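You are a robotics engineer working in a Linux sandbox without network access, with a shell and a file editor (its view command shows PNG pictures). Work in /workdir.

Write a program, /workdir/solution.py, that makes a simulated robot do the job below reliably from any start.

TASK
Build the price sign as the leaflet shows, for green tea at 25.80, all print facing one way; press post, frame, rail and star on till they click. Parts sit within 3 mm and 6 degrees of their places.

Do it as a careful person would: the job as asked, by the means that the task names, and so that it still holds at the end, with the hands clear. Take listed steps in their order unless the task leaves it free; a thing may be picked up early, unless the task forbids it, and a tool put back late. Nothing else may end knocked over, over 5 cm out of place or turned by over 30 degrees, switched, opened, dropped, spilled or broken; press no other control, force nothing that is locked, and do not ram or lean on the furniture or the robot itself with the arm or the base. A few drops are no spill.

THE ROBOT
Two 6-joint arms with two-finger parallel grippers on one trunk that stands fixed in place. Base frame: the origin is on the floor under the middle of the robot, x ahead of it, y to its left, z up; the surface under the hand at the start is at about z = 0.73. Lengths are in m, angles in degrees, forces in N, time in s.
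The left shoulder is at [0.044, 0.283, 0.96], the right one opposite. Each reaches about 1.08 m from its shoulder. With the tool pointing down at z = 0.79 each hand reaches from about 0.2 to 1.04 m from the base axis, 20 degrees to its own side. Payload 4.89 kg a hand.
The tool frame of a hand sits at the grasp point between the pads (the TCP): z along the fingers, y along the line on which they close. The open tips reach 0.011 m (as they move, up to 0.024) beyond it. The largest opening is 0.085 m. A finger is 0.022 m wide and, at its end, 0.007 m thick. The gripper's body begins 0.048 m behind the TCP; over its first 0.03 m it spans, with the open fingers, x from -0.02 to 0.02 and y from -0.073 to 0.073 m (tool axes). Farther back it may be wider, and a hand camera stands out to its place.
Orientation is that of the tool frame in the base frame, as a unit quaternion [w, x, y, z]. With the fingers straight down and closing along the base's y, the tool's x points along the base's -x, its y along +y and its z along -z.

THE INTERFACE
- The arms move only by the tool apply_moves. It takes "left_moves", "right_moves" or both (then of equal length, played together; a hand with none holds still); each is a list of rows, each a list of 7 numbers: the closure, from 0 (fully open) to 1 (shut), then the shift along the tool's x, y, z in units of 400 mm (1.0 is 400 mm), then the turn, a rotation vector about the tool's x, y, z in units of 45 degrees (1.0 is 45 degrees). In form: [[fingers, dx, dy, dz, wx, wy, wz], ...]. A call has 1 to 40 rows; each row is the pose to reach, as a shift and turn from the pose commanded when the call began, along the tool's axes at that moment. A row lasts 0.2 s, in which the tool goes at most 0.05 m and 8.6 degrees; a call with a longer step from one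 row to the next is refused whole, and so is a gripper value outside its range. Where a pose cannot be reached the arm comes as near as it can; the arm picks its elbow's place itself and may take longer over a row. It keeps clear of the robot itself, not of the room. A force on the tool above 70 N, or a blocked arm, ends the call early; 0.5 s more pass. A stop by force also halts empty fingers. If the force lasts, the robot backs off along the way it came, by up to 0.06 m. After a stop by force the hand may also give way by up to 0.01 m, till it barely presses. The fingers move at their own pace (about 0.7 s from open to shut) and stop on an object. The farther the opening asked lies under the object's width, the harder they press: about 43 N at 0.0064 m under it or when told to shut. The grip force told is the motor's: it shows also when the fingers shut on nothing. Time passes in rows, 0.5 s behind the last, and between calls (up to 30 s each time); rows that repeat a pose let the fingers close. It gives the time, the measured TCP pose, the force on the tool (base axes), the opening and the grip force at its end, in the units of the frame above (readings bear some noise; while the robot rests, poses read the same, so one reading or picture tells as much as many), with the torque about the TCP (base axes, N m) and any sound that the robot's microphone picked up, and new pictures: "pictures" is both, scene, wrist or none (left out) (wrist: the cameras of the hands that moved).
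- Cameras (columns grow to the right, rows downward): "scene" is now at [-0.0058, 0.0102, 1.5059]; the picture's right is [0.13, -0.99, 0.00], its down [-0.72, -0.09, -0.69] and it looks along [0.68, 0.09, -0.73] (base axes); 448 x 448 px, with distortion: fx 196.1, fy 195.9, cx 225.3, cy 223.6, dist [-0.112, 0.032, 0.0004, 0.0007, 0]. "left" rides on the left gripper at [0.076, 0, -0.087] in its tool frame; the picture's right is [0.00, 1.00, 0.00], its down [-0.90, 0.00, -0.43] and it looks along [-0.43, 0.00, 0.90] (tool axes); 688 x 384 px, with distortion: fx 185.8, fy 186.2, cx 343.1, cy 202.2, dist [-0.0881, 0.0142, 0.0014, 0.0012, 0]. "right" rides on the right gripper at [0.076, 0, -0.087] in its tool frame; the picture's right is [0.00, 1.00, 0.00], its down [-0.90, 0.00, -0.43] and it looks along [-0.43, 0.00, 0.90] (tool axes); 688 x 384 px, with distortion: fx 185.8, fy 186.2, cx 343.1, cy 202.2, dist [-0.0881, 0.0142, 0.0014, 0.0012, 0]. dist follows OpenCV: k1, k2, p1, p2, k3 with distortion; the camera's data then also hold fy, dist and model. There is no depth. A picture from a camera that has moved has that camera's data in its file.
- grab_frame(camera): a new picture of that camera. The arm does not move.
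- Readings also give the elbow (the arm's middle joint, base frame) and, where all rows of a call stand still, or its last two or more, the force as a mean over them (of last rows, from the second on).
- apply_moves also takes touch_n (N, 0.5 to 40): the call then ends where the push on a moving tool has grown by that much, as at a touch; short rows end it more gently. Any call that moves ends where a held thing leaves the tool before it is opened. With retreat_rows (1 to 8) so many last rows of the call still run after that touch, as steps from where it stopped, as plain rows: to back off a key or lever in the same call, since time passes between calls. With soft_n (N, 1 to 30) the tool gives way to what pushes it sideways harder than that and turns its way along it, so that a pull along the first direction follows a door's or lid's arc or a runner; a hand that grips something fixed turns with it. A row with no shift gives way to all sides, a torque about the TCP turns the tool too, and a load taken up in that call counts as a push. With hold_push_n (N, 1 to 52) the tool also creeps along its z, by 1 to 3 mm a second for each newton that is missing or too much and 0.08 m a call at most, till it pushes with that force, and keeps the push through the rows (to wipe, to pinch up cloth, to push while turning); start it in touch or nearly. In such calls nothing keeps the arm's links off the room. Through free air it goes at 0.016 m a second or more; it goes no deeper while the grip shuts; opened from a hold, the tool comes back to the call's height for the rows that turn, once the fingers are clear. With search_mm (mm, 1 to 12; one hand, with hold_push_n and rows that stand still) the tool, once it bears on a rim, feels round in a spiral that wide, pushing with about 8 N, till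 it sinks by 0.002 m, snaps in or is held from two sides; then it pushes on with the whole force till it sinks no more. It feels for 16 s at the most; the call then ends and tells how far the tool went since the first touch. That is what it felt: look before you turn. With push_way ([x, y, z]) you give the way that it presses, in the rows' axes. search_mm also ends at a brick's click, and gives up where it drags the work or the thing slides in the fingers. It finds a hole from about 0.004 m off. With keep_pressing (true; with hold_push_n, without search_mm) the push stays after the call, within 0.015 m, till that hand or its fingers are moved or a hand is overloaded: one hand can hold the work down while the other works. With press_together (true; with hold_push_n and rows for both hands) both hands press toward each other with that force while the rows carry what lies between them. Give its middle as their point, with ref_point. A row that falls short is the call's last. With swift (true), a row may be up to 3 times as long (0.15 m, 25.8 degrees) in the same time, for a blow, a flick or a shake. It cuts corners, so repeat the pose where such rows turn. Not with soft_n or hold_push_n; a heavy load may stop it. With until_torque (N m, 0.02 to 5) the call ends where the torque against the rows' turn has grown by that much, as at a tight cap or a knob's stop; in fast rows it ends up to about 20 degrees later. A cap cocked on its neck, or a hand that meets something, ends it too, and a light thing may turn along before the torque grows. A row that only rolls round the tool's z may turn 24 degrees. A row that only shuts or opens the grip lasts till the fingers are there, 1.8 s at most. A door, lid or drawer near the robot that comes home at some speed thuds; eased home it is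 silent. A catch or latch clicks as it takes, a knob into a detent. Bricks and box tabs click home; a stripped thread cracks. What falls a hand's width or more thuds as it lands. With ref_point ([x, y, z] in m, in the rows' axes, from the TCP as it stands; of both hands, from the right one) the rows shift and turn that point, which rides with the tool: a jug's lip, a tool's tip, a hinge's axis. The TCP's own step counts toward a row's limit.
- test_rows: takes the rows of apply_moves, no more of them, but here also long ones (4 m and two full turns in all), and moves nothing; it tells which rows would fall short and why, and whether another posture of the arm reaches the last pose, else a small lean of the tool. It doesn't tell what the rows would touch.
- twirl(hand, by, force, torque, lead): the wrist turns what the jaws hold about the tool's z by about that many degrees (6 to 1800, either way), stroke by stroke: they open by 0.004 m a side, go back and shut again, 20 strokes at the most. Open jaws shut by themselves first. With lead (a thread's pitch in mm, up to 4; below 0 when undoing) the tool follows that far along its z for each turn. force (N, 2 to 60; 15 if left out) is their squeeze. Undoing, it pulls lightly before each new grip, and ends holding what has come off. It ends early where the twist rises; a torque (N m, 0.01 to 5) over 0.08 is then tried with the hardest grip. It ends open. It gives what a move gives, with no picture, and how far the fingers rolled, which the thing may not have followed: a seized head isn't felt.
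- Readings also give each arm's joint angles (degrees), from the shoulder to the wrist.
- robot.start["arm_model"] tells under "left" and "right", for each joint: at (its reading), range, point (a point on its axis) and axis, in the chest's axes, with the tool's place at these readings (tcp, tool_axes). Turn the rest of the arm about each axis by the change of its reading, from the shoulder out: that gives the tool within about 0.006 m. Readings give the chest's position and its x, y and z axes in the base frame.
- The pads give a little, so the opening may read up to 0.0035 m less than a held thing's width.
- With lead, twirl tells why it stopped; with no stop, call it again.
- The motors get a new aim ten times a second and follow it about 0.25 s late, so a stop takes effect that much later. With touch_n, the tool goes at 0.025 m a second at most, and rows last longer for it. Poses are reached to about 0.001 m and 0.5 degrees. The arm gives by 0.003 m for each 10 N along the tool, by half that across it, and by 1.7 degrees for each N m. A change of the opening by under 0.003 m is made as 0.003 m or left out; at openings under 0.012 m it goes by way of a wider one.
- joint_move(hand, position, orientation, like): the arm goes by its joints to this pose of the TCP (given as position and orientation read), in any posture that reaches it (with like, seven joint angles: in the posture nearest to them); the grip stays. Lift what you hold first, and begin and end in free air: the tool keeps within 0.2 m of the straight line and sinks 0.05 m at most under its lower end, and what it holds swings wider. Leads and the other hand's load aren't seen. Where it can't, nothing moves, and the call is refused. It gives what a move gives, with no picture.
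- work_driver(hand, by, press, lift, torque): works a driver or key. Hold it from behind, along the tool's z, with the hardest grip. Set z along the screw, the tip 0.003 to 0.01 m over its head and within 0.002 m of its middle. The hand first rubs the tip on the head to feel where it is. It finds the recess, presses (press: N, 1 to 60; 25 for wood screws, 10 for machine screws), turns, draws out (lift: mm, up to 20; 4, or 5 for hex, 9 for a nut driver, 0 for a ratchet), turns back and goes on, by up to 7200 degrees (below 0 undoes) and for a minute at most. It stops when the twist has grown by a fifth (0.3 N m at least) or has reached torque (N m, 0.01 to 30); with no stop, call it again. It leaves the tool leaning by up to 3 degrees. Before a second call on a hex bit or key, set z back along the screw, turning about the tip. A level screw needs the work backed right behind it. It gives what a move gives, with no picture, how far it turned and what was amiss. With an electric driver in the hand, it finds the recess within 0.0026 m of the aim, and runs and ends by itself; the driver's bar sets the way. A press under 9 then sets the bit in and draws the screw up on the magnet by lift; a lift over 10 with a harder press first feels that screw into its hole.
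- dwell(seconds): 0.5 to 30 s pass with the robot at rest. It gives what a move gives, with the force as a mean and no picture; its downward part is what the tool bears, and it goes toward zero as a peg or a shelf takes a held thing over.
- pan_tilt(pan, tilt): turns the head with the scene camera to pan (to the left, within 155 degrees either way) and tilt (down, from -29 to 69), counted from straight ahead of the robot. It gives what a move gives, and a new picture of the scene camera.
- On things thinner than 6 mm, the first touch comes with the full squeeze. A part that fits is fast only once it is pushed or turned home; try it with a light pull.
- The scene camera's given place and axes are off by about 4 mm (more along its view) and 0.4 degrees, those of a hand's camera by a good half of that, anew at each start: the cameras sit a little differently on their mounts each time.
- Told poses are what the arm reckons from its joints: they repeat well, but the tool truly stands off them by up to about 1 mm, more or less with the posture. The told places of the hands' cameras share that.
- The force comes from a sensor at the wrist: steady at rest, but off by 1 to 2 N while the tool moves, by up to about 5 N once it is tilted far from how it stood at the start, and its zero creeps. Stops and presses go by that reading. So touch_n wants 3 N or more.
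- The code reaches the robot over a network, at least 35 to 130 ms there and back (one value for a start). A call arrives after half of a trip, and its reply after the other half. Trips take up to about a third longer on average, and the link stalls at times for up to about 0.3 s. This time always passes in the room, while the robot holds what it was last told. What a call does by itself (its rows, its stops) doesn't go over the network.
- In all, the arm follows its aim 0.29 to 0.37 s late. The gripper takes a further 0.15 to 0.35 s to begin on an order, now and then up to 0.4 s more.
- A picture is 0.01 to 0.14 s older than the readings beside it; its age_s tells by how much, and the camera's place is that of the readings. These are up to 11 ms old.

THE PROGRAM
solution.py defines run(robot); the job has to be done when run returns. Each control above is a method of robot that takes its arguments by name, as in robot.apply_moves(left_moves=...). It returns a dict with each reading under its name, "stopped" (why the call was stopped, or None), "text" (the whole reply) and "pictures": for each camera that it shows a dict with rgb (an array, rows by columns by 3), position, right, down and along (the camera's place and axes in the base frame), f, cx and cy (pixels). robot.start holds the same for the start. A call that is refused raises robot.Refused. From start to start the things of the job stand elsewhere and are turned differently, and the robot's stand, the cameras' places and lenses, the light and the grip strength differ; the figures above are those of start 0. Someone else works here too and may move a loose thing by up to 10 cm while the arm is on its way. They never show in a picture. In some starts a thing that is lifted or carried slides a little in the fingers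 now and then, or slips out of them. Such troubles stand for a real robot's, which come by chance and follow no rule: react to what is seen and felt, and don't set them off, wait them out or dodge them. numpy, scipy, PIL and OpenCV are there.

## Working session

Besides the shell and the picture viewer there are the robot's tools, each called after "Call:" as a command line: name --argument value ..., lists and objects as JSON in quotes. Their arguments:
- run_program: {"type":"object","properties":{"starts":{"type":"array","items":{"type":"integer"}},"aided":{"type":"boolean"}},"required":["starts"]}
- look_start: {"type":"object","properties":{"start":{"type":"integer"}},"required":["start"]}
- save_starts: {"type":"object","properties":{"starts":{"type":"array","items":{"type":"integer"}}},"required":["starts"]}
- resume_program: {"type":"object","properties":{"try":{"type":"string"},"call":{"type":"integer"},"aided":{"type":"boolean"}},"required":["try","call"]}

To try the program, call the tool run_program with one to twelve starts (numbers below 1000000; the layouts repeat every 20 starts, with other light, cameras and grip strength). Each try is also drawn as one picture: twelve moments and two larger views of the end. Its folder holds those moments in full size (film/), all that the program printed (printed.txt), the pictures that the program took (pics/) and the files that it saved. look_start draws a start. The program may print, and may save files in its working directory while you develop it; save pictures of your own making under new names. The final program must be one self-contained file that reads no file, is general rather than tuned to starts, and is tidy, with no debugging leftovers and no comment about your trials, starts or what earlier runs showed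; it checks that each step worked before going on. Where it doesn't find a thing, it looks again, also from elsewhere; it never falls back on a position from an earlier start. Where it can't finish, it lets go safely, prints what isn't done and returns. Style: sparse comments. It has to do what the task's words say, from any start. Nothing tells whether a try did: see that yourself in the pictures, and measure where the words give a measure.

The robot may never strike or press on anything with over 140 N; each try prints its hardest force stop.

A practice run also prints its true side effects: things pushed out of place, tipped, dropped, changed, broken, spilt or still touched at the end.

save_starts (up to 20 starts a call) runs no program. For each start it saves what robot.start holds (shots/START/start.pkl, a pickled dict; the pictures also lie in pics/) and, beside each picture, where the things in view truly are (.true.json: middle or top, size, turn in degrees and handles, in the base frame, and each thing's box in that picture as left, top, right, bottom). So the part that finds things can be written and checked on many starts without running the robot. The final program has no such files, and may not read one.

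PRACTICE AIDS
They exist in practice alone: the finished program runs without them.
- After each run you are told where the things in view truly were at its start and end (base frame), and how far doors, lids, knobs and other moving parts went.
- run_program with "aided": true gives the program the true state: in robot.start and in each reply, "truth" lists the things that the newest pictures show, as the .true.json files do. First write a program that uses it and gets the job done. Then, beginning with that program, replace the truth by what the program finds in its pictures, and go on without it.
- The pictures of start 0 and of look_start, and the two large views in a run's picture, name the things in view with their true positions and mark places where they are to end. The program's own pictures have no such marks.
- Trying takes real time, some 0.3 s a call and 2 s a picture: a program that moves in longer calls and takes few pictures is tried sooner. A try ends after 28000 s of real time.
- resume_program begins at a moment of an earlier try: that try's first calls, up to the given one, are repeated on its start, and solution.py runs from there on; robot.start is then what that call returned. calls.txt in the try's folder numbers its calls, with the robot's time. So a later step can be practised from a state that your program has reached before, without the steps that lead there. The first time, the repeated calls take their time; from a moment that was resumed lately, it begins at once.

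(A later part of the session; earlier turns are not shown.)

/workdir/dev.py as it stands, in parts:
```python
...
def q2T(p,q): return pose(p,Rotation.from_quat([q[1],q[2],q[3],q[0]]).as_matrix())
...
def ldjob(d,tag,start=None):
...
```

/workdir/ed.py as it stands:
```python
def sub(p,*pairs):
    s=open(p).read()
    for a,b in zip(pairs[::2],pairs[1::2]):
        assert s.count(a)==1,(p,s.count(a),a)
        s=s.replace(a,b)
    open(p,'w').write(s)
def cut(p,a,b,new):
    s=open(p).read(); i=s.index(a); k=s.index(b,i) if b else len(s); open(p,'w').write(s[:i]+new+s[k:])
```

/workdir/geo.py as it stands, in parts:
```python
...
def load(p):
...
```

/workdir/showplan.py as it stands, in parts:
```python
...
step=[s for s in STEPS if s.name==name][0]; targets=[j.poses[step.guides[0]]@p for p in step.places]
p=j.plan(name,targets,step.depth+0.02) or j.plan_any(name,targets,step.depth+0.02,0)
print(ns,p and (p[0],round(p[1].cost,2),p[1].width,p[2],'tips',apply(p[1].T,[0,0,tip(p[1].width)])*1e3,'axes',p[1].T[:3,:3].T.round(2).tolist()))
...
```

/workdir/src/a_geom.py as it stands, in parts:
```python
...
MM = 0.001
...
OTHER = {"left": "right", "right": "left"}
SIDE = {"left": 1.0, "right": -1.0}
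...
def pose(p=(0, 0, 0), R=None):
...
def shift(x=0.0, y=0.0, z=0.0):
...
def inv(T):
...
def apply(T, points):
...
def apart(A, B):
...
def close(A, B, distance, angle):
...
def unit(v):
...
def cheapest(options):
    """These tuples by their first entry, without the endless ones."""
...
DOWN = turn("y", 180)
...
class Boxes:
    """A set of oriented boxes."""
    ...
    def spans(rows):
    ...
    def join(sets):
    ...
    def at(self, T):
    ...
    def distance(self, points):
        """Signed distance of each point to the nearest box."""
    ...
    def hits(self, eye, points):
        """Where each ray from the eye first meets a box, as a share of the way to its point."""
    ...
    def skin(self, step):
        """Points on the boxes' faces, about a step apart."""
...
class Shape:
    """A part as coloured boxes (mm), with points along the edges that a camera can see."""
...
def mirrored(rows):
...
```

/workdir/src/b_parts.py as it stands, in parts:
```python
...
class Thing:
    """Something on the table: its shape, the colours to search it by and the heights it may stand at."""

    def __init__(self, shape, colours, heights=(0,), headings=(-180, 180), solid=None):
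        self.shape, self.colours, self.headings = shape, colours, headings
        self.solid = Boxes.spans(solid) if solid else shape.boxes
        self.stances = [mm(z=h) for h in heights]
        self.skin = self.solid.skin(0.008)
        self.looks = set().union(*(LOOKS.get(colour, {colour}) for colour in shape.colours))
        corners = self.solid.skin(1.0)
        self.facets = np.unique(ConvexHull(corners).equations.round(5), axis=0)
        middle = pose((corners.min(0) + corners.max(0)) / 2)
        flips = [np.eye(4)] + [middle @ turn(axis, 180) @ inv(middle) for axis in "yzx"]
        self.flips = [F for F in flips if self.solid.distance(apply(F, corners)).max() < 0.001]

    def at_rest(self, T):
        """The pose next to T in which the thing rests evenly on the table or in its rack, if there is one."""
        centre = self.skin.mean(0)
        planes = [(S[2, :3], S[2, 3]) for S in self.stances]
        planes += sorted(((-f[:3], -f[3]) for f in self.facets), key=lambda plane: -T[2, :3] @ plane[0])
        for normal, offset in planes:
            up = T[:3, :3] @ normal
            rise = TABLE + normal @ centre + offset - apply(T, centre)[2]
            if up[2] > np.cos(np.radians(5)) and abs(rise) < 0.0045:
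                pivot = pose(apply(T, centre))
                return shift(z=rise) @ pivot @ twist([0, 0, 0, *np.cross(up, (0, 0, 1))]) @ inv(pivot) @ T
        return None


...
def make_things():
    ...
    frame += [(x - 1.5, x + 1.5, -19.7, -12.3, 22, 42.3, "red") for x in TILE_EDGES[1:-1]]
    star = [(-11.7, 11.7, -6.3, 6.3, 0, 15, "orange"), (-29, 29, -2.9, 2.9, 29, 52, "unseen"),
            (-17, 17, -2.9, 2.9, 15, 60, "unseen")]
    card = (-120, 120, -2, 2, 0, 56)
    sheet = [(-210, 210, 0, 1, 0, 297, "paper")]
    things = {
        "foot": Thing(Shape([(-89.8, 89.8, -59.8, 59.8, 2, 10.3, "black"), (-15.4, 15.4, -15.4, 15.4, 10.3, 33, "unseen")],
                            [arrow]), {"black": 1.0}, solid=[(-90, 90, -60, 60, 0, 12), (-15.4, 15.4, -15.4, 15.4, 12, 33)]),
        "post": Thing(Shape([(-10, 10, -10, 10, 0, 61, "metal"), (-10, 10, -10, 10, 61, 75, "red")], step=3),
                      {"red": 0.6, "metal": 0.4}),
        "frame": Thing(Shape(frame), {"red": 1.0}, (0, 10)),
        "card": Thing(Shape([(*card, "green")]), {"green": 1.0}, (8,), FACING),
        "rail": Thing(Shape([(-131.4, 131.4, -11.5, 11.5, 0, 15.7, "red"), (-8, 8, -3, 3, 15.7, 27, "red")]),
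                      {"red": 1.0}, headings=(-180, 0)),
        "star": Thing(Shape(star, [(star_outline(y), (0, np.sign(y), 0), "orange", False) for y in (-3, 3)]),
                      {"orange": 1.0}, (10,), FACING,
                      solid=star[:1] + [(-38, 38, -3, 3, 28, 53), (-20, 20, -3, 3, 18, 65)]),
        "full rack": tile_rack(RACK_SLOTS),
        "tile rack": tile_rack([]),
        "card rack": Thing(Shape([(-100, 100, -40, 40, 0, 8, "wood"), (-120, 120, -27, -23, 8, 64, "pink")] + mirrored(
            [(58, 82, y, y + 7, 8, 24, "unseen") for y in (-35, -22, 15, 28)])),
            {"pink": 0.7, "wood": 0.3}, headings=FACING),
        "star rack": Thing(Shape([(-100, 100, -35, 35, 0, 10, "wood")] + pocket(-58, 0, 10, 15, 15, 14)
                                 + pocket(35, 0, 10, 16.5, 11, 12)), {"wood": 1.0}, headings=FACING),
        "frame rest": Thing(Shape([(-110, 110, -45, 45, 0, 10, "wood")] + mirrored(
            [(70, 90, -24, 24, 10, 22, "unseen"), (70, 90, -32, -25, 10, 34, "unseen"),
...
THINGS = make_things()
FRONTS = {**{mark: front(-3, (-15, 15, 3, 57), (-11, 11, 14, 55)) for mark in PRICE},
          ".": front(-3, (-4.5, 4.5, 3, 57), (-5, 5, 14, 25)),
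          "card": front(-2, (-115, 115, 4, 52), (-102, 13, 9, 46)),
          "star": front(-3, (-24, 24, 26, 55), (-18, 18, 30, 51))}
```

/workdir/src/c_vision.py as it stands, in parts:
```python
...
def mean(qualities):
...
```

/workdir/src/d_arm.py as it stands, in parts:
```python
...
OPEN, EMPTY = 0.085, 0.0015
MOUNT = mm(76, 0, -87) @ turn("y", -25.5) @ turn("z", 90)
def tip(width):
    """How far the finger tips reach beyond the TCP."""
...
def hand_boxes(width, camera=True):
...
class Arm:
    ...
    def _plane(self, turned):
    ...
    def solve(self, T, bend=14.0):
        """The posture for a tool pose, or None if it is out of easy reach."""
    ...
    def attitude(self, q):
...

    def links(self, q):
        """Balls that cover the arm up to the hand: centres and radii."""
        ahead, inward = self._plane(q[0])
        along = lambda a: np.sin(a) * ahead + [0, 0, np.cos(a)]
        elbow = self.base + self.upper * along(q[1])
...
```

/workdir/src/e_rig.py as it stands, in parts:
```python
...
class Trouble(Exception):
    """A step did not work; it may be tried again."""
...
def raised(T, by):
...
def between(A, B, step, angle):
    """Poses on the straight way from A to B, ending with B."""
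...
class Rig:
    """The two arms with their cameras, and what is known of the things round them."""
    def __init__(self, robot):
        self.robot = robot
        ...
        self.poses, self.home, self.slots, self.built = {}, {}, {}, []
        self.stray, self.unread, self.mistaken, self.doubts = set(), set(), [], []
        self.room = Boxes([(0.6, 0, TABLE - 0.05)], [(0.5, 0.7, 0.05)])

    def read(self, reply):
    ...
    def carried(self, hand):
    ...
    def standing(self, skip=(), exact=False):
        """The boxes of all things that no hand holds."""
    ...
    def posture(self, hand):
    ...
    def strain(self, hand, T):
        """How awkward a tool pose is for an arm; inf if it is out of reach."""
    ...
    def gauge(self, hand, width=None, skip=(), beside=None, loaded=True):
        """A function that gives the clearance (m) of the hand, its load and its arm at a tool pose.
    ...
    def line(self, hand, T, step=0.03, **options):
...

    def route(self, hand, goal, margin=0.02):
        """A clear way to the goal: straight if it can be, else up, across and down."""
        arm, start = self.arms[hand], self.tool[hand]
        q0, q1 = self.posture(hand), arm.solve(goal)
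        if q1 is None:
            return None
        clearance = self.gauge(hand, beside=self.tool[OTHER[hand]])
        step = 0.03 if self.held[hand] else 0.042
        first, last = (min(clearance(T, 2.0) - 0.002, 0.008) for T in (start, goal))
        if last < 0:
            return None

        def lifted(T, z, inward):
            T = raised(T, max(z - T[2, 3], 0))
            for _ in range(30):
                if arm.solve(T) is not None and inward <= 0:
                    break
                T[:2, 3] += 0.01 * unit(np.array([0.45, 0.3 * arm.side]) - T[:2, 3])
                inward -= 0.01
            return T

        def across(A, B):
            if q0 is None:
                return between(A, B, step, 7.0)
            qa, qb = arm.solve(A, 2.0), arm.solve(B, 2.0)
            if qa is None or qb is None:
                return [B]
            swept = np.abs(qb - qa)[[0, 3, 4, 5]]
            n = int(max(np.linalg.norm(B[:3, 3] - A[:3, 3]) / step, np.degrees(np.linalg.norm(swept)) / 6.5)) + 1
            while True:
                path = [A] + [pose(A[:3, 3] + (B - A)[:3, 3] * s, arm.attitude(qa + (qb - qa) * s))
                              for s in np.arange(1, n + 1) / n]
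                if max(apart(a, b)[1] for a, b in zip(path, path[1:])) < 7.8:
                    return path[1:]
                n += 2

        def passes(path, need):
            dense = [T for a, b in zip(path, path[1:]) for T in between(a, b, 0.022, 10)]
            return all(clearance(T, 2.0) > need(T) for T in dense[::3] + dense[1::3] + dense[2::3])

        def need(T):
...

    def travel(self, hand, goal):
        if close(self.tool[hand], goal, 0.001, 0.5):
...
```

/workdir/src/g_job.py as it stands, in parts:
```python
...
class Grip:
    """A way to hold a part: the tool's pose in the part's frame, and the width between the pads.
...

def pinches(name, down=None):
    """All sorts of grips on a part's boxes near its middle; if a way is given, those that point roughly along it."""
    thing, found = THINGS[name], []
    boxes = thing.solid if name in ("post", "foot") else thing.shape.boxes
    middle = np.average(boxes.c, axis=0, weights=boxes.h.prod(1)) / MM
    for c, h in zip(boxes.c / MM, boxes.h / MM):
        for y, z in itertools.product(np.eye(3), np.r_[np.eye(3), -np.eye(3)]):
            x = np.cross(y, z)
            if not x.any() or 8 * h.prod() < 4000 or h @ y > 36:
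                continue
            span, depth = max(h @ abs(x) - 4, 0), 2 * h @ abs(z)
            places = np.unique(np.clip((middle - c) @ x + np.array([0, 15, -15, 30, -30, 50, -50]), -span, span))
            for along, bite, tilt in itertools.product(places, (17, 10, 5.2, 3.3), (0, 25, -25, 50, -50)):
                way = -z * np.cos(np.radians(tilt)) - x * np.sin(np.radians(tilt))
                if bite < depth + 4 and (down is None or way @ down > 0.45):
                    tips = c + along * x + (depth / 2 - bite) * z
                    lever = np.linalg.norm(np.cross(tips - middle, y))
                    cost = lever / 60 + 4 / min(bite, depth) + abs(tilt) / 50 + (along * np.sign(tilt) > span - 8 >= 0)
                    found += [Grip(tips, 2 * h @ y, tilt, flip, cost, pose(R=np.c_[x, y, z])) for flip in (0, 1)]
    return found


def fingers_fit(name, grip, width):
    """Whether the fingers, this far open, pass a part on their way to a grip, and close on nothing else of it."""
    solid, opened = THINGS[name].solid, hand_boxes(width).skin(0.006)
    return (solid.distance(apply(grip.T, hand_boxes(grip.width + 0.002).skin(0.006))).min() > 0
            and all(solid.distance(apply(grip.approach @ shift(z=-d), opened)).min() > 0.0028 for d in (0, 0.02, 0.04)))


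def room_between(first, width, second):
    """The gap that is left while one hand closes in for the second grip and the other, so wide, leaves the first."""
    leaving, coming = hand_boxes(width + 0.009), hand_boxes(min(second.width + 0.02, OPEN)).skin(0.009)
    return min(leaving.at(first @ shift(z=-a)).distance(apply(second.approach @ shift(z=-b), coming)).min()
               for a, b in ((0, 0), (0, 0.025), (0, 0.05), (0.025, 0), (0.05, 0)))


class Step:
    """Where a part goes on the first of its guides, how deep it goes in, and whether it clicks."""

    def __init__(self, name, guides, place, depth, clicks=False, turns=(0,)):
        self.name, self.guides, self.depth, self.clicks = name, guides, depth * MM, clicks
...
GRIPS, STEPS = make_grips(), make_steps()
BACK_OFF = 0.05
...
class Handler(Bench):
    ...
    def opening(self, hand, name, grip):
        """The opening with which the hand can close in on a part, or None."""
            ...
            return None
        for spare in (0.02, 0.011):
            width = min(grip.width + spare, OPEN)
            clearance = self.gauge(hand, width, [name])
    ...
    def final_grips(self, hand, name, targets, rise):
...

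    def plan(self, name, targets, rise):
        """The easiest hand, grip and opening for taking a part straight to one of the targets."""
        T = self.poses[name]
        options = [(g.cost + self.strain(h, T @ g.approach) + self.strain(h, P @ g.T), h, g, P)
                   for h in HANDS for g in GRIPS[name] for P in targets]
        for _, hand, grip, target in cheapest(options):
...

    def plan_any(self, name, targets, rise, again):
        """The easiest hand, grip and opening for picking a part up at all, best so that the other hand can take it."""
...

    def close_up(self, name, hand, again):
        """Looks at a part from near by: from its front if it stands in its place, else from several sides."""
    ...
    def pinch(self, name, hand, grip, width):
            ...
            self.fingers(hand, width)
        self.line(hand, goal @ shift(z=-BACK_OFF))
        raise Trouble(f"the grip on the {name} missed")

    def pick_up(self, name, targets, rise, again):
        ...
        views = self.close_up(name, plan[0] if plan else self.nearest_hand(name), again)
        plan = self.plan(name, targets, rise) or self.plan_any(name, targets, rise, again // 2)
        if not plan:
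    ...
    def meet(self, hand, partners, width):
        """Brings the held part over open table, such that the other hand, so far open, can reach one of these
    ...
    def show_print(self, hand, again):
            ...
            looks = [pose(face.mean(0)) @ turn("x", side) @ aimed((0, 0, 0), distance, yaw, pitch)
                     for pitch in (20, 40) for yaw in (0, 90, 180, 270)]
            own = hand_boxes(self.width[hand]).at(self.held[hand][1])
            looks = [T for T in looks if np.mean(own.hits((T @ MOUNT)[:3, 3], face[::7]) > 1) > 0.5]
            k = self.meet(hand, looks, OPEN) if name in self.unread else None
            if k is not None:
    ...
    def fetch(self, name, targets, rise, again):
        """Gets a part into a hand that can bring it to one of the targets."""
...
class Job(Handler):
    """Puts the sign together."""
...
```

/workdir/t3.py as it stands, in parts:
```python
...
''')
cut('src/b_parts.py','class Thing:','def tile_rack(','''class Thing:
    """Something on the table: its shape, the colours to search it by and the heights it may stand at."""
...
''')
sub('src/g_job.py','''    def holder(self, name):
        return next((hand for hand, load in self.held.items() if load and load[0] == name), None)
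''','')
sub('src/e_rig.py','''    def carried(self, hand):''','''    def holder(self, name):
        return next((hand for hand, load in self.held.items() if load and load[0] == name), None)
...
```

View /workdir/v/a.png

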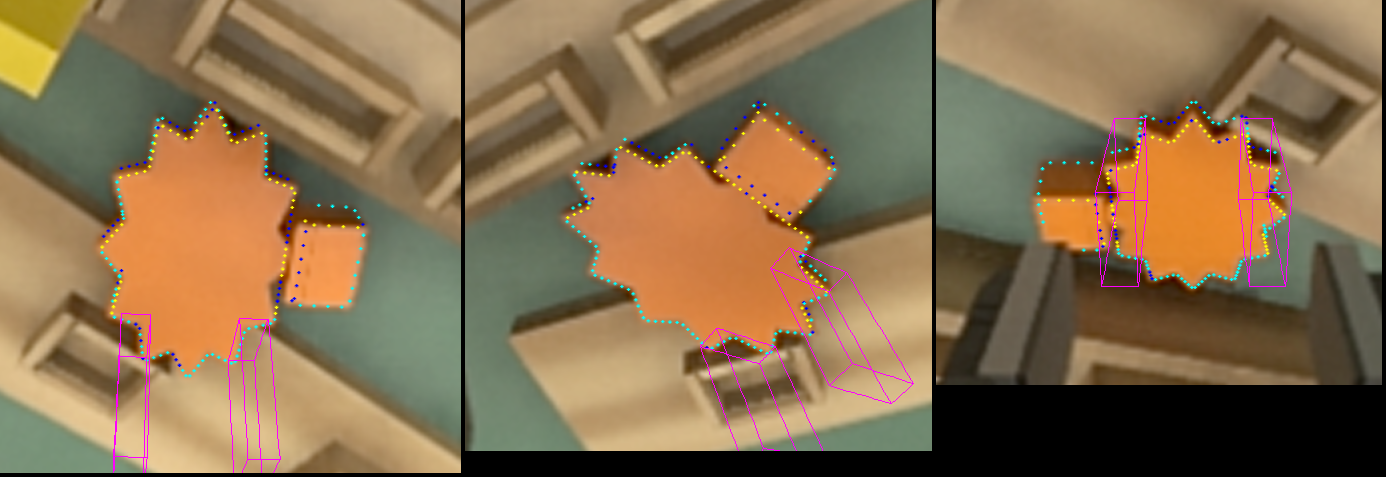

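```bash
cd /workdir && cp -r src src_ctx5 && python3 - <<'E'
from ed import *
sub('src/b_parts.py',
'''    """Something on the table: its shape, the colours to search it by and the heights it may stand at."""

    def __init__(self, shape, colours, heights=(0,), headings=(-180, 180), solid=None):
        self.shape, self.colours, self.headings = shape, colours, headings
        self.solid = Boxes.spans(solid) if solid else shape.boxes
''','''    """Something on the table: its shape, the colours to search it by, the heights it may stand at, the room it
    takes, and the boxes it can be held by, each with the axes along which it can be pinched."""

    def __init__(self, shape, colours, heights=(0,), headings=(-180, 180), solid=None, holds=None):
        self.shape, self.colours, self.headings = shape, colours, headings
        self.solid = Boxes.spans(solid) if solid else shape.boxes
        self.holds = Boxes.spans(holds) if holds else self.solid
        self.jaws = [row[6] for row in holds] if holds else ["xyz"] * len(self.holds.c)
''',
'''        "post": Thing(Shape([(-10, 10, -10, 10, 0, 61, "metal"), (-10, 10, -10, 10, 61, 75, "red")], step=3),
                      {"red": 0.6, "metal": 0.4}),
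        "frame": Thing(Shape(frame), {"red": 1.0}, (0, 10)),
''','''        "post": Thing(Shape([(-10, 10, -10, 10, 0, 61, "metal"), (-10, 10, -10, 10, 61, 75, "red")], step=3),
                      {"red": 0.6, "metal": 0.4}, solid=[(-10, 10, -10, 10, 0, 75)]),
        "frame": Thing(Shape(frame), {"red": 1.0}, (0, 10), solid=frame + [(-117.3, 117.3, -22.7, -9.3, 42.3, 46)],
                       holds=mirrored([(113.5, 127.8, 6.4, 21.6, 50, 146, "xy")]) + [
                           (-113.5, 113.5, 6.4, 21.6, 80.6, 87, "yz"), (-14.5, 14.5, -14.5, 14.5, -1, 14, "xy"),
                           (-127.8, 127.8, -22.7, 22.7, 14, 22, "yz"), (-112, 112, -22.7, -9.3, 14, 46, "y")]),
''',
'''                      solid=star[:1] + [(-38, 38, -3, 3, 28, 53), (-20, 20, -3, 3, 18, 65)]),
''','''                      solid=star[:1] + [(-38, 38, -3, 3, 28, 53), (-20, 20, -3, 3, 18, 65)],
                      holds=[(*star[0][:6], "xy"), (-31, 31, -3, 3, 20, 62, "y"), (-4, 4, -3, 3, 0, 65.5, "z"),
                             (-38.5, 38.5, -3, 3, 36.5, 44.5, "x")]),
''')
cut('src/g_job.py','def pinches(','class Step:','''def pinches(name, down=None):
    """All sorts of grips on a part, cheaper near its middle; if a way is given, those that point roughly along it."""
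    thing, found = THINGS[name], []
    middle = np.average(thing.solid.c, axis=0, weights=thing.solid.h.prod(1)) / MM
    for c, h, jaws in zip(thing.holds.c / MM, thing.holds.h / MM, thing.jaws):
        for y, z in itertools.product(np.eye(3)[["xyz".index(a) for a in jaws]], np.r_[np.eye(3), -np.eye(3)]):
            x = np.cross(y, z)
            if not x.any() or h @ y > 39:
                continue
            span, depth = h @ abs(x), 2 * h @ abs(z)
            places = np.unique(np.r_[np.clip((middle - c) @ x + np.array([0, 15, -15, 30, -30, 55, -55]), 4 - span, span - 4),
                                     [span + 2, -span - 2] * int(span < 35)])
            for along, bite, tilt in itertools.product(places, (17, 10, 5.2, 3.3), (0, 25, -25, 50, -50)):
                way = -z * np.cos(np.radians(tilt)) - x * np.sin(np.radians(tilt))
                if bite < depth + 4 and (down is None or way @ down > 0.45):
                    tips = c + along * x + (depth / 2 - bite) * z
                    brink = (along * np.sign(tilt) > span - 12 >= -4) + (abs(along) > span) + (h @ y > 35)
                    cost = np.linalg.norm(tips - middle) / 60 + 4 / min(bite, depth) + abs(tilt) / 50 + brink
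                    found += [Grip(tips, 2 * h @ y, tilt, flip, cost, pose(R=np.c_[x, y, z])) for flip in (0, 1)]
    return found


def fingers_fit(name, grip, width):
    """Whether the fingers, this far open, pass a part on their way to a grip, and close on nothing else of it."""
    solid, opened = THINGS[name].solid, hand_boxes(width).skin(0.006)
    margin = min(0.0028, 0.4 * (width - grip.width))
    return (solid.distance(apply(grip.T, hand_boxes(grip.width + 0.002).skin(0.006))).min() > 0
            and all(solid.distance(apply(grip.approach @ shift(z=-d), opened)).min() > margin for d in (0, 0.02, 0.04)))


def room_between(first, width, second):
    """The gap that is left while one hand closes in for the second grip and the other, so wide, leaves the first.
    There is none if they would have to face each other."""
    if first[:3, 2] @ second.approach[:3, 2] < -0.77:
        return 0.0
    leaving, coming = hand_boxes(width + 0.009), hand_boxes(min(second.width + 0.02, OPEN)).skin(0.009)
    return min(leaving.at(first @ shift(z=-a)).distance(apply(second.approach @ shift(z=-b), coming)).min()
               for a, b in ((0, 0), (0, 0.025), (0, 0.05), (0.025, 0), (0.05, 0)))


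''')
sub('src/g_job.py',
'''        for spare in (0.02, 0.011):
''','''        for spare in (0.02, 0.011, 0.006)[:3 if name in self.stray else 2]:
''',
'''                     for pitch in (20, 40) for yaw in (0, 90, 180, 270)]
            own = hand_boxes(self.width[hand]).at(self.held[hand][1])
            looks = [T for T in looks if np.mean(own.hits((T @ MOUNT)[:3, 3], face[::7]) > 1) > 0.5]
''','''                     for pitch in (20, -20, 40, -38) for yaw in (0, 90, 180, 270)]
            own = hand_boxes(self.width[hand]).at(self.held[hand][1])
            looks = [T for T in looks if np.mean(own.hits((T @ MOUNT)[:3, 3], face[::7]) > 1) > 0.5
                     and own.distance(apply(T, hand_boxes(OPEN).skin(0.01))).min() > 0.015][:10]
''')
cut('src/g_job.py','    def plan_any(','    def close_up(','''    def plan_any(self, name, targets, rise):
        """The easiest hand, grip and opening for picking a part up at all, best so that the other hand can take it."""
        T, grips = self.poses[name], pinches(name, -self.poses[name][2, :3])
        finals = {h: self.final_grips(h, name, targets, rise) for h in HANDS}
        flips = [F for F in (THINGS[name].flips if name in self.unread else [np.eye(4)]) if F[1, 1] > 0]
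        plans = []
        for cost, hand, grip in cheapest([(self.effort(h, T, g), h, g) for h in HANDS for g in grips]):
            if len(plans) >= 25 or plans and cost > min(p[0] for p in plans):
                break
            width = self.opening(hand, name, grip)
            if width:
                onward = [any(room_between(F @ grip.T, grip.width, g) > 0.008 for g in finals[OTHER[hand]]) for F in flips]
                plans.append((cost + 2 * (1 - np.mean(onward)) + 0.01 / (width - grip.width), hand, grip, width))
        return cheapest(plans)[0][1:] if plans else None

''')
sub('src/g_job.py',
'''    def plan(self, name, targets, rise):
''','''    def effort(self, hand, T, grip):
        """The cost of a grip on a part at T; grips like one that has missed cost more."""
        goal = T @ grip.approach
        missed = sum(np.linalg.norm(goal[:3, 3] - M[:3, 3]) < 0.025 and abs(goal[:3, 1] @ M[:3, 1]) > 0.8 for M in self.missed)
        return grip.cost + self.strain(hand, goal) + 1.5 * missed

    def plan(self, name, targets, rise):
''',
'''(g.cost + self.strain(h, T @ g.approach) + self.strain(h, P @ g.T), h, g, P)
                   for h in HANDS for g in GRIPS[name] for P in targets]''','''(self.effort(h, T, g) + self.strain(h, P @ g.T), h, g, P) for h in HANDS for g in GRIPS[name] for P in targets]''',
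'''self.plan_any(name, targets, rise, again // 2)''','''self.plan_any(name, targets, rise)''',
'''        self.line(hand, goal @ shift(z=-BACK_OFF))
        raise Trouble(f"the grip on the {name} missed")''','''        self.line(hand, goal @ shift(z=-BACK_OFF))
        self.missed += [goal] * (name in self.stray)
        raise Trouble(f"the grip on the {name} missed")''')
sub('src/e_rig.py','''        self.stray, self.unread, self.mistaken, self.doubts = set(), set(), [], []''','''        self.stray, self.unread, self.mistaken, self.missed, self.doubts = set(), set(), [], [], []''')
E
sed -i 's/step.depth+0.02,0)/step.depth+0.02)/' showplan.py
cat > drops.py <<'E'
# drops.py : resting poses of my own box models let go along the carry path (MuJoCo), saved to drops.pkl
exec(open('dev.py').read())
import mujoco, os
def geoms(B):
    return ''.join('<geom type="box" pos="%f %f %f" size="%f %f %f" quat="%f %f %f %f"/>'%(*c,*np.maximum(h,5e-4),*np.roll(Rotation.from_matrix(R).as_quat(),1)) for c,h,R in zip(B.c,B.h,B.R))
def drop(j,name,T,v,w):
    own=THINGS[name].solid
    xml='<mujoco><option timestep="0.001" cone="elliptic"/><default><geom friction="0.5" solref="0.005 0.6" density="900"/></default><worldbody>%s<body pos="%f %f %f" quat="%f %f %f %f"><freejoint/>%s</body></worldbody></mujoco>'%(geoms(Boxes.join([j.room,j.standing([name])])),*T[:3,3],*np.roll(Rotation.from_matrix(T[:3,:3]).as_quat(),1),geoms(own))
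    m=mujoco.MjModel.from_xml_string(xml); d=mujoco.MjData(m); d.qvel[:3]=v; d.qvel[3:]=w
    mujoco.mj_step(m,d,2000); return q2T(d.qpos[:3].copy(),d.qpos[3:].copy())
class Fake(Job):
    def follow(s,hand,path,**o):
        s.trace+= [(hand,T) for T in path]
        if path: s.tool[hand]=path[-1]
        s.width[hand]=max((1-s.closure[hand])*OPEN,s.gw.get(hand,0) if s.closure[hand]==1 else 0)
    def look(s,c): return None
    def refit(s,*a,**k): return 1
    def close_up(s,name,hand,again):
        if name in s.unread and s.poses[name][2,1]<-0.3: s.unread.discard(name)
        return []
    def measure(s,hand,views):
        name=s.held[hand][0]; T=s.carried(hand); s.poses[name]=T
        eye=(s.tool[OTHER[hand]]@MOUNT)[:3,3]
        if unit(apply(T,FRONTS[name][0].mean(0))-eye)@T[:3,1]>0.35 if name in FRONTS else 0: s.unread.discard(name)
    def pinch(s,name,hand,grip,width):
        s.gw[hand]=grip.width; s.pinched.append((hand,grip,width)); Job.pinch(s,name,hand,grip,width)
def fake(run,tag):
    j=ldjob(run,tag); j.__class__=Fake; j.trace=[]; j.gw={}; j.pinched=[]; j.missed=[]; return j
fit=lambda *a,**k:(None,[1])
def step_of(j,name):
    step=[s for s in STEPS if s.name==name][0]; return step,[j.poses[step.guides[0]]@p for p in step.places]
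if __name__=='__main__':
    rng=np.random.default_rng(0); out=[]
    for run in ('013_start0','013_start4','013_start5','013_start17','015_start10','013_start7','013_start2','013_start12','013_start3','013_start6','013_start15','016_start16'):
        for st in STEPS:
            name=st.name
            if not os.path.exists(f'runs/{run}/state_{name}.pkl'): continue
            try:
                j=fake(run,name); step,targets=step_of(j,name)
                hand=j.fetch(name,targets,step.depth+0.02,0); j.trace=[]
                top=max(apply(j.poses[n],THINGS[n].skin)[:,2].max() for n in j.built)
                P=min(targets,key=lambda P:j.strain(hand,P@j.held[hand][1]))
                j.travel(hand,raised(P@j.held[hand][1],max(step.depth,top-P[2,3])+0.02))
            except Trouble as e: print(run,name,e); continue
            path=[T@inv(j.held[hand][1]) for h,T in j.trace if h==hand]; j.held={h:None for h in HANDS}
            for _ in range(2):
                k=rng.integers(1,len(path)); T=drop(j,name,path[k],(path[k]-path[k-1])[:3,3]/0.2,rng.normal(0,1.5,3)); out.append((run,name,T))
    pickle.dump(out,open('drops.pkl','wb')); print(len(out))
E
time OMP_NUM_THREADS=1 python3 drops.py
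```

```text
230
real	4m55.404s
user	4m22.244s
sys	0m0.764s
```

```bash
cd /workdir && cat > t9.py <<'E'
# t9.py part-of-2 [indices]: kinematic recovery on the simulated drops
__name__='t9'; exec(open('drops.py').read())
D=pickle.load(open('drops.pkl','rb')); part=int(sys.argv[1]); idx=[int(a) for a in sys.argv[2:]] or range(part,len(D),2)
for i in idx:
    run,name,T=D[i]; j=fake(run,name); step,targets=step_of(j,name); t=time.time()
    j.poses[name]=T; j.stray.add(name); j.unread|={name}&set(FRONTS); j.slots.pop(name,None); c=j.middle(name)
    for h in HANDS: j.tool[h]=shift(0.4,0.4*SIDE[h],1.08)@DOWN
    try:
        if c[2]<0.7: raise Trouble('off the table')
        hand=j.fetch(name,targets,step.depth+0.02,0); res='ok'
    except Trouble as e: res='FAIL '+str(e)
    print(i,run,name,np.round(c,3),'up',np.round(T[2,:3],1),res,[(h[0],round(float(g.cost),1),round(g.width*1e3),round((w-g.width)*1e3)) for h,g,w in j.pinched],'%.0fs'%(time.time()-t),flush=True)
E
(OMP_NUM_THREADS=1 timeout 3000 python3 t9.py 0 > /tmp/t9a.txt 2>&1 &) ; (OMP_NUM_THREADS=1 timeout 3000 python3 t9.py 1 > /tmp/t9b.txt 2>&1 &) ; sleep 570; cat /tmp/t9[ab].txt | wc -l; cat /tmp/t9[ab].txt | grep -v " ok " | cut -c1-170
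```

```text
156
82 013_start17 card [ 0.521 -0.131  0.742] up [-0.  -0.9 -0.4] FAIL no way to take the card [] 1s
112 013_start7 yuan [ -0.037   0.309 -11.327] up [ 0.5 -0.6  0.7] FAIL off the table [] 0s
142 013_start12 . [ 0.489 -0.12   0.733] up [-0. -1. -0.] FAIL no clear way for the left hand [('r', 1.3, 60, 20)] 14s
49 013_start5 . [ 0.543 -0.134  0.737] up [-1.  0.  0.] FAIL the other hand cannot take the . [('r', 0.7, 6, 20)] 13s
55 013_start5 8 [ 0.532 -0.025  0.747] up [ 0.  1. -0.] FAIL no clear way for the left hand [] 16s
69 013_start17 frame [ 0.132 -0.094 -2.176] up [ 0.9 -0.3  0.3] FAIL off the table [] 0s
83 013_start17 card [0.744 0.228 0.754] up [-0.  -0.9  0.5] FAIL no way to take the card [] 2s
```

```bash
cd /workdir && sleep 280; cat /tmp/t9[ab].txt | wc -l; cat /tmp/t9[ab].txt | grep -v " ok " | cut -c1-170 | tail -n +1 | sort -n | tail -8; python3 - <<'E'
import re,collections
c=collections.Counter(); sp=collections.Counter()
for l in open('/tmp/t9a.txt').readlines()+open('/tmp/t9b.txt').readlines():
    if ' ok ' in l:
        n=l.split()[2]; p=eval(l[l.index(' ok ')+4:l.rindex(']')+1]); c[n if n in('post','frame','card','rail','star') else 'tile',len(p)]+=1; sp[p[0][3]]+=1
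print(sorted(c.items()),sp)
E
```

```text
217
69 013_start17 frame [ 0.132 -0.094 -2.176] up [ 0.9 -0.3  0.3] FAIL off the table [] 0s
82 013_start17 card [ 0.521 -0.131  0.742] up [-0.  -0.9 -0.4] FAIL no way to take the card [] 1s
83 013_start17 card [0.744 0.228 0.754] up [-0.  -0.9  0.5] FAIL no way to take the card [] 2s
112 013_start7 yuan [ -0.037   0.309 -11.327] up [ 0.5 -0.6  0.7] FAIL off the table [] 0s
142 013_start12 . [ 0.489 -0.12   0.733] up [-0. -1. -0.] FAIL no clear way for the left hand [('r', 1.3, 60, 20)] 14s
170 013_start3 yuan [ -0.214   0.569 -13.749] up [-0.2 -0.6 -0.8] FAIL off the table [] 0s
183 013_start6 8 [0.403 0.021 0.856] up [-0.   0.3  1. ] FAIL the print on the 8 cannot be read [('r', 2.0, 38, 20)] 54s
202 013_start15 0 [0.582 0.024 0.733] up [0. 1. 0.] FAIL the print on the 0 cannot be read [('l', 3.0, 60, 20)] 61s
[(('card', 2), 17), (('card', 3), 1), (('frame', 1), 6), (('frame', 2), 15), (('post', 1), 13), (('post', 2), 9), (('rail', 1), 11), (('rail', 2), 1), (('star', 1), 1), (('star', 2), 11), (('tile', 1), 6), (('tile', 2), 91), (('tile', 3), 25)] Counter({20: 199, 11: 4, 6: 3, 8: 1})
```

```bash
cd /workdir && sleep 60; cat /tmp/t9[ab].txt | wc -l;  cat /tmp/t9[ab].txt | grep -v " ok " | sort -n | tail -2 | cut -c1-170; cat > t8.py <<'E'
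__name__='t9'; exec(open('drops.py').read())
import traceback
D=pickle.load(open('drops.pkl','rb'))
def prep(i):
    run,name,T=D[i]; j=fake(run,name); step,targets=step_of(j,name)
    j.poses[name]=T; j.stray.add(name); j.unread|={name}&set(FRONTS); j.slots.pop(name,None)
    for h in HANDS: j.tool[h]=shift(0.4,0.4*SIDE[h],1.08)@DOWN
    return j,name,targets,step.depth+0.02
_travel=Rig.travel
def tr(s,hand,goal):
    try: _travel(s,hand,goal)
    except Trouble:
        c=s.gauge(hand,beside=s.tool[OTHER[hand]]); print('  no way',hand,s.tool[hand][:3,3],'->',goal[:3,3],'z',goal[:3,2],'x',goal[:3,0],'q',np.degrees(s.arms[hand].solve(goal)).round(),'clear',c(s.tool[hand]),c(goal),'other',s.tool[OTHER[hand]][:3,3],s.tool[OTHER[hand]][:3,2],[f.name for f in traceback.extract_stack()[-3:-1]]); raise
Fake.travel=tr
for i in map(int,sys.argv[1:]):
    j,name,targets,rise=prep(i); print(i,name)
    try: j.fetch(name,targets,rise,0); print('ok')
    except Trouble as e: print(e)
    for h,g,w in j.pinched: print('  ',h,'tips',apply(g.T,[0,0,tip(g.width)])*1e3,'y',g.T[:3,1].round(2),'z',g.T[:3,2].round(2),'x',g.T[:3,0].round(2),'world z',(D[i][2]@g.T)[:3,2].round(2))
E
OMP_NUM_THREADS=1 python3 t8.py 142 55 49 183 202
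```

```text
230
183 013_start6 8 [0.403 0.021 0.856] up [-0.   0.3  1. ] FAIL the print on the 8 cannot be read [('r', 2.0, 38, 20)] 54s
202 013_start15 0 [0.582 0.024 0.733] up [0. 1. 0.] FAIL the print on the 0 cannot be read [('l', 3.0, 60, 20)] 61s
142 .
  no way left [0.4  0.4  1.08] -> [0.6703 0.1086 0.9138] z [-0.3807 -0.8941 -0.236 ] x [-0.8787  0.4292 -0.2089] q [ -3.  46.  73. -61.  29. -77.] clear 0.03536083198467564 0.07090143137386722 other [ 0.6311 -0.0099  0.907 ] [ 0.4219  0.4937 -0.7604] ['fetch', 'hand_over']
no clear way for the left hand
   right tips [ 0.     -2.4488 30.    ] y [ 0.  0. -1.] z [-0.42  0.91  0.  ] x [0.91 0.42 0.  ] world z [-0.41  0.1  -0.91]
55 8
  no way left [0.4  0.4  1.08] -> [ 0.5907 -0.0611  0.8022] z [-0.5481  0.3336 -0.767 ] x [-0.65    0.4073  0.6416] q [ 31.  68.  31. -40.  90.  -1.] clear 0.08537796857811313 0.026238614470556847 other [ 0.4  -0.4   1.08] [ 0.  0. -1.] ['fetch', 'pick_up']
no clear way for the left hand
49 .
the other hand cannot take the .
   right tips [ 3.  0. 45.] y [-0. -1.  0.] z [1. 0. 0.] x [-0.  0.  1.] world z [-0. -0. -1.]
183 8
  no way right [ 0.399  -0.0048  0.8652] -> [0.6923 0.0351 0.8894] z [ 0.4731  0.7101 -0.5215] x [ 0.1429 -0.646  -0.7499] q [ 16.  44. 102.  51.  56. -53.] clear 0.001620724319386797 0.03366817300209216 other [0.4  0.4  1.08] [ 0.  0. -1.] ['meet', 'reaches']
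  no way right [ 0.399  -0.0048  0.8652] -> [0.6996 0.034  0.8893] z [ 0.3553  0.8129 -0.4615] x [ 0.4536 -0.5816 -0.6752] q [ 12.  47.  99.  48.  44. -73.] clear 0.001620724319386797 0.04243528342794136 other [0.4  0.4  1.08] [ 0.  0. -1.] ['meet', 'reaches']
  no way right [ 0.399  -0.0048  0.8652] -> [0.6856 0.0384 0.9781] z [ 0.7208  0.5287 -0.4483] x [ 0.044  -0.6803 -0.7316] q [ 22.  36. 105.  63.  78. -41.] clear 0.001620724319386797 0.06652004433799313 other [0.4  0.4  1.08] [ 0.  0. -1.] ['meet', 'reaches']
  no way right [ 0.399  -0.0048  0.8652] -> [ 0.4394 -0.1768  0.9843] z [-0.4368  0.5626 -0.702 ] x [ 0.6663 -0.3219 -0.6726] q [  -3.    6.  110.  -34.   57. -160.] clear 0.001620724319386797 0.10583689791169869 other [0.4  0.4  1.08] [ 0.  0. -1.] ['meet', 'reaches']
  no way right [ 0.399  -0.0048  0.8652] -> [0.6897 0.0656 0.9133] z [ 0.5818  0.3587 -0.73  ] x [0.1251 0.8474 0.5161] q [ 27.  38.  96.  43.  87. 136.] clear 0.001620724319386797 0.03818511221226613 other [0.4  0.4  1.08] [ 0.  0. -1.] ['meet', 'reaches']
  no way right [ 0.399  -0.0048  0.8652] -> [0.6911 0.0486 0.9116] z [-0.128   0.7813 -0.6109] x [-0.7534  0.324   0.5722] q [12. 42. 83.  4. 38. 51.] clear 0.001620724319386797 0.09150978083497965 other [0.4  0.4  1.08] [ 0.  0. -1.] ['meet', 'reaches']
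  no way right [ 0.399  -0.0048  0.8652] -> [0.6921 0.0709 0.9123] z [ 0.4496  0.1885 -0.8731] x [0.0979 0.9612 0.2579] q [ 29.  38.  86.  29.  93. 128.] clear 0.001620724319386797 0.07018840338109537 other [0.4  0.4  1.08] [ 0.  0. -1.] ['meet', 'reaches']
  no way right [ 0.399  -0.0048  0.8652] -> [0.6897 0.0656 1.0033] z [ 0.5818  0.3587 -0.73  ] x [0.1251 0.8474 0.5161] q [ 27.  30.  93.  43.  87. 136.] clear 0.001620724319386797 0.11119557807367629 other [0.4  0.4  1.08] [ 0.  0. -1.] ['meet', 'reaches']
the print on the 8 cannot be read
   right tips [ 0.      4.3488 15.    ] y [1. 0. 0.] z [ 0.   -0.91 -0.42] x [ 0.    0.42 -0.91] world z [ 0.11  0.76 -0.64]
202 0
  no way left [0.612  0.0219 0.7867] -> [0.7139 0.1116 1.013 ] z [-0.2188 -0.4023 -0.889 ] x [ 0.7722  0.4856 -0.4098] q [   6.   34.   65.  -11.   65. -141.] clear 0.012847766270300612 0.1424427042207148 other [ 0.4  -0.4   1.08] [ 0.  0. -1.] ['meet', 'reaches']
  no way left [0.612  0.0219 0.7867] -> [0.6833 0.101  0.9128] z [ 0.8075 -0.1342 -0.5744] x [-0.288   0.7602 -0.5824] q [ 19.  35. 115.  55.  98. -39.] clear 0.012847766270300612 0.034728357822229765 other [ 0.4  -0.4   1.08] [ 0.  0. -1.] ['meet', 'reaches']
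  no way left [0.612  0.0219 0.7867] -> [0.7193 0.1213 0.9164] z [-0.3182 -0.6888 -0.6514] x [ 0.3632  0.5461 -0.7549] q [  -0.   42.   71.  -26.   47. -131.] clear 0.012847766270300612 0.1041151914642316 other [ 0.4  -0.4   1.08] [ 0.  0. -1.] ['meet', 'reaches']
  no way left [0.612  0.0219 0.7867] -> [0.6841 0.1036 0.9135] z [ 0.7401 -0.235  -0.6301] x [ 0.0337  0.9487 -0.3143] q [ 15.  32. 116.  51.  88. -68.] clear 0.012847766270300612 0.047794177594655596 other [ 0.4  -0.4   1.08] [ 0.  0. -1.] ['meet', 'reaches']
  no way left [0.612  0.0219 0.7867] -> [0.5028 0.2296 0.9041] z [-0.3048 -0.7994 -0.5178] x [-0.4508 -0.3579  0.8177] q [-15.  19. 113. -44.  46.  18.] clear 0.012847766270300612 0.13268974155517896 other [ 0.4  -0.4   1.08] [ 0.  0. -1.] ['meet', 'reaches']
  no way left [0.612  0.0219 0.7867] -> [0.7221 0.1317 0.8993] z [-0.3047 -0.8681 -0.3919] x [-0.314  -0.2969  0.9018] q [ -4.  47.  72. -43.  33.  30.] clear 0.012847766270300612 0.08863842776318762 other [ 0.4  -0.4   1.08] [ 0.  0. -1.] ['meet', 'reaches']
  no way left [0.612  0.0219 0.7867] -> [0.5021 0.2317 0.8993] z [-0.3047 -0.8681 -0.3919] x [-0.314  -0.2969  0.9018] q [-17.  23. 112. -55.  43.  16.] clear 0.012847766270300612 0.13026881732096607 other [ 0.4  -0.4   1.08] [ 0.  0. -1.] ['meet', 'reaches']
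  no way left [0.612  0.0219 0.7867] -> [0.7223 0.1329 0.8897] z [-0.3214 -0.9385 -0.1262] x [-0.2374 -0.0492  0.9702] q [ -6.  56.  61. -73.  26.   3.] clear 0.012847766270300612 0.05378213003366218 other [ 0.4  -0.4   1.08] [ 0.  0. -1.] ['meet', 'reaches']
the print on the 0 cannot be read
   left tips [-15.       6.2265  30.    ] y [0. 0. 1.] z [ 0.77 -0.64  0.  ] x [0.64 0.77 0.  ] world z [-0.76  0.06 -0.64]
```

```bash
cd /workdir && python3 - <<'E'
from ed import *
cut('src/d_arm.py','    def links(self, q):',None,'''    def _joints(self, q):
        ahead, inward = self._plane(q[0])
        along = lambda a: np.sin(a) * ahead + [0, 0, np.cos(a)]
        elbow = self.base + self.upper * along(q[1])
        first = elbow + self.fore * along(q[1] + q[2])
        second = first + self.offset * inward
        return elbow, first, second, second + self.wrist * along(np.pi / 2 - q[3])

    def place(self, q):
        R = self.attitude(q)
        return pose(self._joints(q)[3] + self.hand * R[:, 2], R)

    def links(self, q):
        """Balls that cover the arm up to the hand: centres and radii."""
        elbow, first, second, third = self._joints(q)
        inward, forward, z = unit(second - first), unit(third - second), self.attitude(q)[:, 2]
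        runs = [(self.base + 0.138 * inward, elbow + 0.138 * inward, 8, 0.07), (elbow, first, 9, 0.055),
                (first - 0.01 * inward, second, 4, 0.048), (second - 0.02 * forward, third, 4, 0.048),
                (third - 0.02 * z, third + 0.08 * z, 4, 0.048)]
        return (np.concatenate([np.linspace(a, b, n) for a, b, n, _ in runs]),
                np.concatenate([np.full(n, r) for _, _, n, r in runs]))


def detour(q0, q1, free):
    """Free postures that lead from q0 to q1, or None: two random trees are grown till they meet."""
    levers, rng = np.array([0.8, 0.7, 0.5, 0.3, 0.3, 0.2]), np.random.default_rng(0)

    def straight(a, b):
        return list(np.linspace(a, b, int(np.linalg.norm((b - a) * levers) / 0.016) + 2)[1:])

    def grow(tree, aim):
        trail = tree[np.linalg.norm((np.array([t[-1] for t in tree]) - aim) * levers, axis=1).argmin()]
        for q in itertools.takewhile(free, straight(trail[-1], aim)):
            trail = trail + [q]
            tree.append(trail)
        return trail

    trees = [[q0]], [[q1]]
    for k in range(300):
        one = grow(trees[k % 2], rng.normal(q0 + (q1 - q0) * rng.random(), 0.15 * rng.random() / levers + 0.1))
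        other = grow(trees[1 - k % 2], one[-1])
        if np.allclose(one[-1], other[-1]):
            path = (one + other[::-1])[::1 - 2 * (k % 2)]
            for _ in range(25):
                a, b = sorted(rng.integers(0, len(path), 2))
                cut = straight(path[a], path[b])
                if len(cut) < b - a and all(map(free, cut)):
                    path[a + 1:b + 1] = cut
            return path
    return None
''')
cut('src/e_rig.py','    def route(','    def travel(','''    def route(self, hand, goal, margin=0.02):
        """A clear way to the goal: straight if it can be, else up, across and down, else any way round."""
        arm, start = self.arms[hand], self.tool[hand]
        q0, q1 = self.posture(hand), arm.solve(goal)
        if q1 is None:
            return None
        clearance = self.gauge(hand, beside=self.tool[OTHER[hand]])
        step = 0.03 if self.held[hand] else 0.042
        first, last = (min(clearance(T, 2.0) - 0.002, 0.008) for T in (start, goal))
        if last < 0:
            return None

        def lifted(T, z, inward):
            T = raised(T, max(z - T[2, 3], 0))
            for _ in range(30):
                if arm.solve(T) is not None and inward <= 0:
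                    break
                T[:2, 3] += 0.01 * unit(np.array([0.45, 0.3 * arm.side]) - T[:2, 3])
                inward -= 0.01
            return T

        def across(A, B):
            if q0 is None:
                return between(A, B, step, 7.0)
            qa, qb = arm.solve(A, 2.0), arm.solve(B, 2.0)
            if qa is None or qb is None:
                return [B]
            swept = np.abs(qb - qa)[[0, 3, 4, 5]]
            n = int(max(np.linalg.norm(B[:3, 3] - A[:3, 3]) / step, np.degrees(np.linalg.norm(swept)) / 6.5)) + 1
            while True:
                path = [A] + [pose(A[:3, 3] + (B - A)[:3, 3] * s, arm.attitude(qa + (qb - qa) * s))
                              for s in np.arange(1, n + 1) / n]
                if max(apart(a, b)[1] for a, b in zip(path, path[1:])) < 7.8:
                    return path[1:]
                n += 2

        def passes(path, need):
            dense = [T for a, b in zip(path, path[1:]) for T in between(a, b, 0.022, 10)]
            return all(clearance(T, 2.0) > need(T) for T in dense[::3] + dense[1::3] + dense[2::3])

        def need(T, growth=0.15):
            away = [np.linalg.norm(T[:3, 3] - E[:3, 3]) + np.radians(apart(T, E)[1]) * 0.1 for E in (start, goal)]
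            return min(margin, first + growth * away[0], last + growth * away[1])

        def leg(A, B):
            return [] if close(A, B, 0.002, 0.5) else between(A, B, step, 7.0)

        def free(q):
            T = arm.place(q)
            return T[0, 3] > 0.2 and T[2, 3] < 1.3 and clearance(T, 8.0) > need(T, 0.07)

        path = across(start, goal)
        if passes([start] + path, need):
            return path
        for inward in (0.0, 0.1):
            for z in np.arange(min(start[2, 3], goal[2, 3]) + 0.03, 1.25, 0.03):
                A, B = lifted(start, z, inward), lifted(goal, z, inward)
                up, path, down = leg(start, A), across(A, B), leg(B, goal)
                if passes([A] + path, need) and passes([start] + up, lambda _: first) and passes([B] + down, lambda _: last):
                    return up + path + down
        postures = None if q0 is None else detour(q0, q1, free)
        return postures and [arm.place(q) for q in postures[1:]]

''')
E
cat >> t8.py <<'E'
E
sed -i 's/^    try: j.fetch(name,targets,rise,0); print(.ok.)/    t=time.time()\n    try: j.fetch(name,targets,rise,0); print("ok",len(j.trace),round(time.time()-t), np.max([apart(a[1],b[1]) for a,b in zip(j.trace,j.trace[1:]) if a[0]==b[0]],axis=0))/' t8.py; OMP_NUM_THREADS=1 python3 t8.py 142 55 183 202 | cut -c1-200
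```

```text
142 .
ok 248 17 [0.0395 7.3489]
   right tips [ 0.     -2.4488 30.    ] y [ 0.  0. -1.] z [-0.42  0.91  0.  ] x [0.91 0.42 0.  ] world z [-0.41  0.1  -0.91]
   left tips [10.  0. 15.] y [0. 1. 0.] z [1. 0. 0.] x [ 0.  0. -1.] world z [ 0.97 -0.25 -0.  ]
   right tips [ 0.  0. 40.] y [0. 1. 0.] z [ 0.  0. -1.] x [-1.  0. -0.] world z [-0.25 -0.97  0.  ]
55 8
ok 286 17 [0.0351 7.7447]
   left tips [ 0.     -1.      8.5735] y [-1.  0.  0.] z [ 0.   -0.77  0.64] x [0.   0.64 0.77] world z [-0.55  0.33 -0.77]
   right tips [ 0.  0. 40.] y [0. 1. 0.] z [ 0.  0. -1.] x [-1.  0. -0.] world z [ 0.85 -0.53  0.  ]
183 8
  no way right [ 0.399  -0.0048  0.8652] -> [0.6923 0.0351 0.8894] z [ 0.4731  0.7101 -0.5215] x [ 0.1429 -0.646  -0.7499] q [ 16.  44. 102.  51.  56. -53.] clear 0.001620724319386797 0.03366817300209
  no way right [ 0.399  -0.0048  0.8652] -> [0.6996 0.034  0.8893] z [ 0.3553  0.8129 -0.4615] x [ 0.4536 -0.5816 -0.6752] q [ 12.  47.  99.  48.  44. -73.] clear 0.001620724319386797 0.04243528342794
  no way right [ 0.399  -0.0048  0.8652] -> [0.6856 0.0384 0.9781] z [ 0.7208  0.5287 -0.4483] x [ 0.044  -0.6803 -0.7316] q [ 22.  36. 105.  63.  78. -41.] clear 0.001620724319386797 0.06652004433799
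ok 174 105 [0.0401 7.0148]
   right tips [ 0.      4.3488 15.    ] y [1. 0. 0.] z [ 0.   -0.91 -0.42] x [ 0.    0.42 -0.91] world z [ 0.11  0.76 -0.64]
   left tips [ 0.  0. 40.] y [ 0. -1.  0.] z [ 0.  0. -1.] x [1. 0. 0.] world z [-0.04 -0.26 -0.97]
202 0
ok 173 18 [0.0415 7.7688]
   left tips [-15.       6.2265  30.    ] y [0. 0. 1.] z [ 0.77 -0.64  0.  ] x [0.64 0.77 0.  ] world z [-0.76  0.06 -0.64]
   right tips [ 8.  0. 40.] y [0. 1. 0.] z [ 0.  0. -1.] x [-1.  0. -0.] world z [-0.08 -1.   -0.  ]
```

```bash
cd /workdir && cat > t10.py <<'E'
import sys; a=sys.argv[1:]; sys.argv=sys.argv[:1]; exec(open('t8.py').read())
for i in map(int,a):
    j,name,targets,rise=prep(i); T=j.poses[name]; print(i,T.round(3)[:3]); print('corner z',np.sort(apply(T,THINGS[name].solid.skin(1.0))[:,2]).round(3))
    print({n:round(float(THINGS[n].solid.at(P).distance(apply(T,THINGS[name].skin)).min()),3) for n,P in j.poses.items() if n!=name and THINGS[n].solid.at(P).distance(apply(T,THINGS[name].skin)).min()<0.03})
    G=pinches(name); ok=[(round(float(g.cost),1),h,round(g.width*1e3),round(-(T@g.T)[2,2],2),j.opening(h,name,g)) for g in G for h in HANDS if (T@g.T)[2,2]<0]
    print(len(G),sorted(o for o in ok if o[4])[:10])
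E
OMP_NUM_THREADS=1 python3 t10.py 82 83
```

```text
82 [[-0.96  -0.103  0.262  0.513]
 [-0.281  0.353 -0.892 -0.106]
 [-0.    -0.93  -0.368  0.752]]
corner z [0.73  0.73  0.734 0.734 0.751 0.751 0.754 0.754]
{'foot': 0.0}
1640 []
83 [[ 0.087  0.49   0.868  0.719]
 [-0.996  0.053  0.07   0.226]
 [-0.012 -0.87   0.492  0.74 ]]
corner z [0.737 0.74  0.74  0.743 0.765 0.767 0.768 0.771]
{'card rack': -0.0}
1640 []
```

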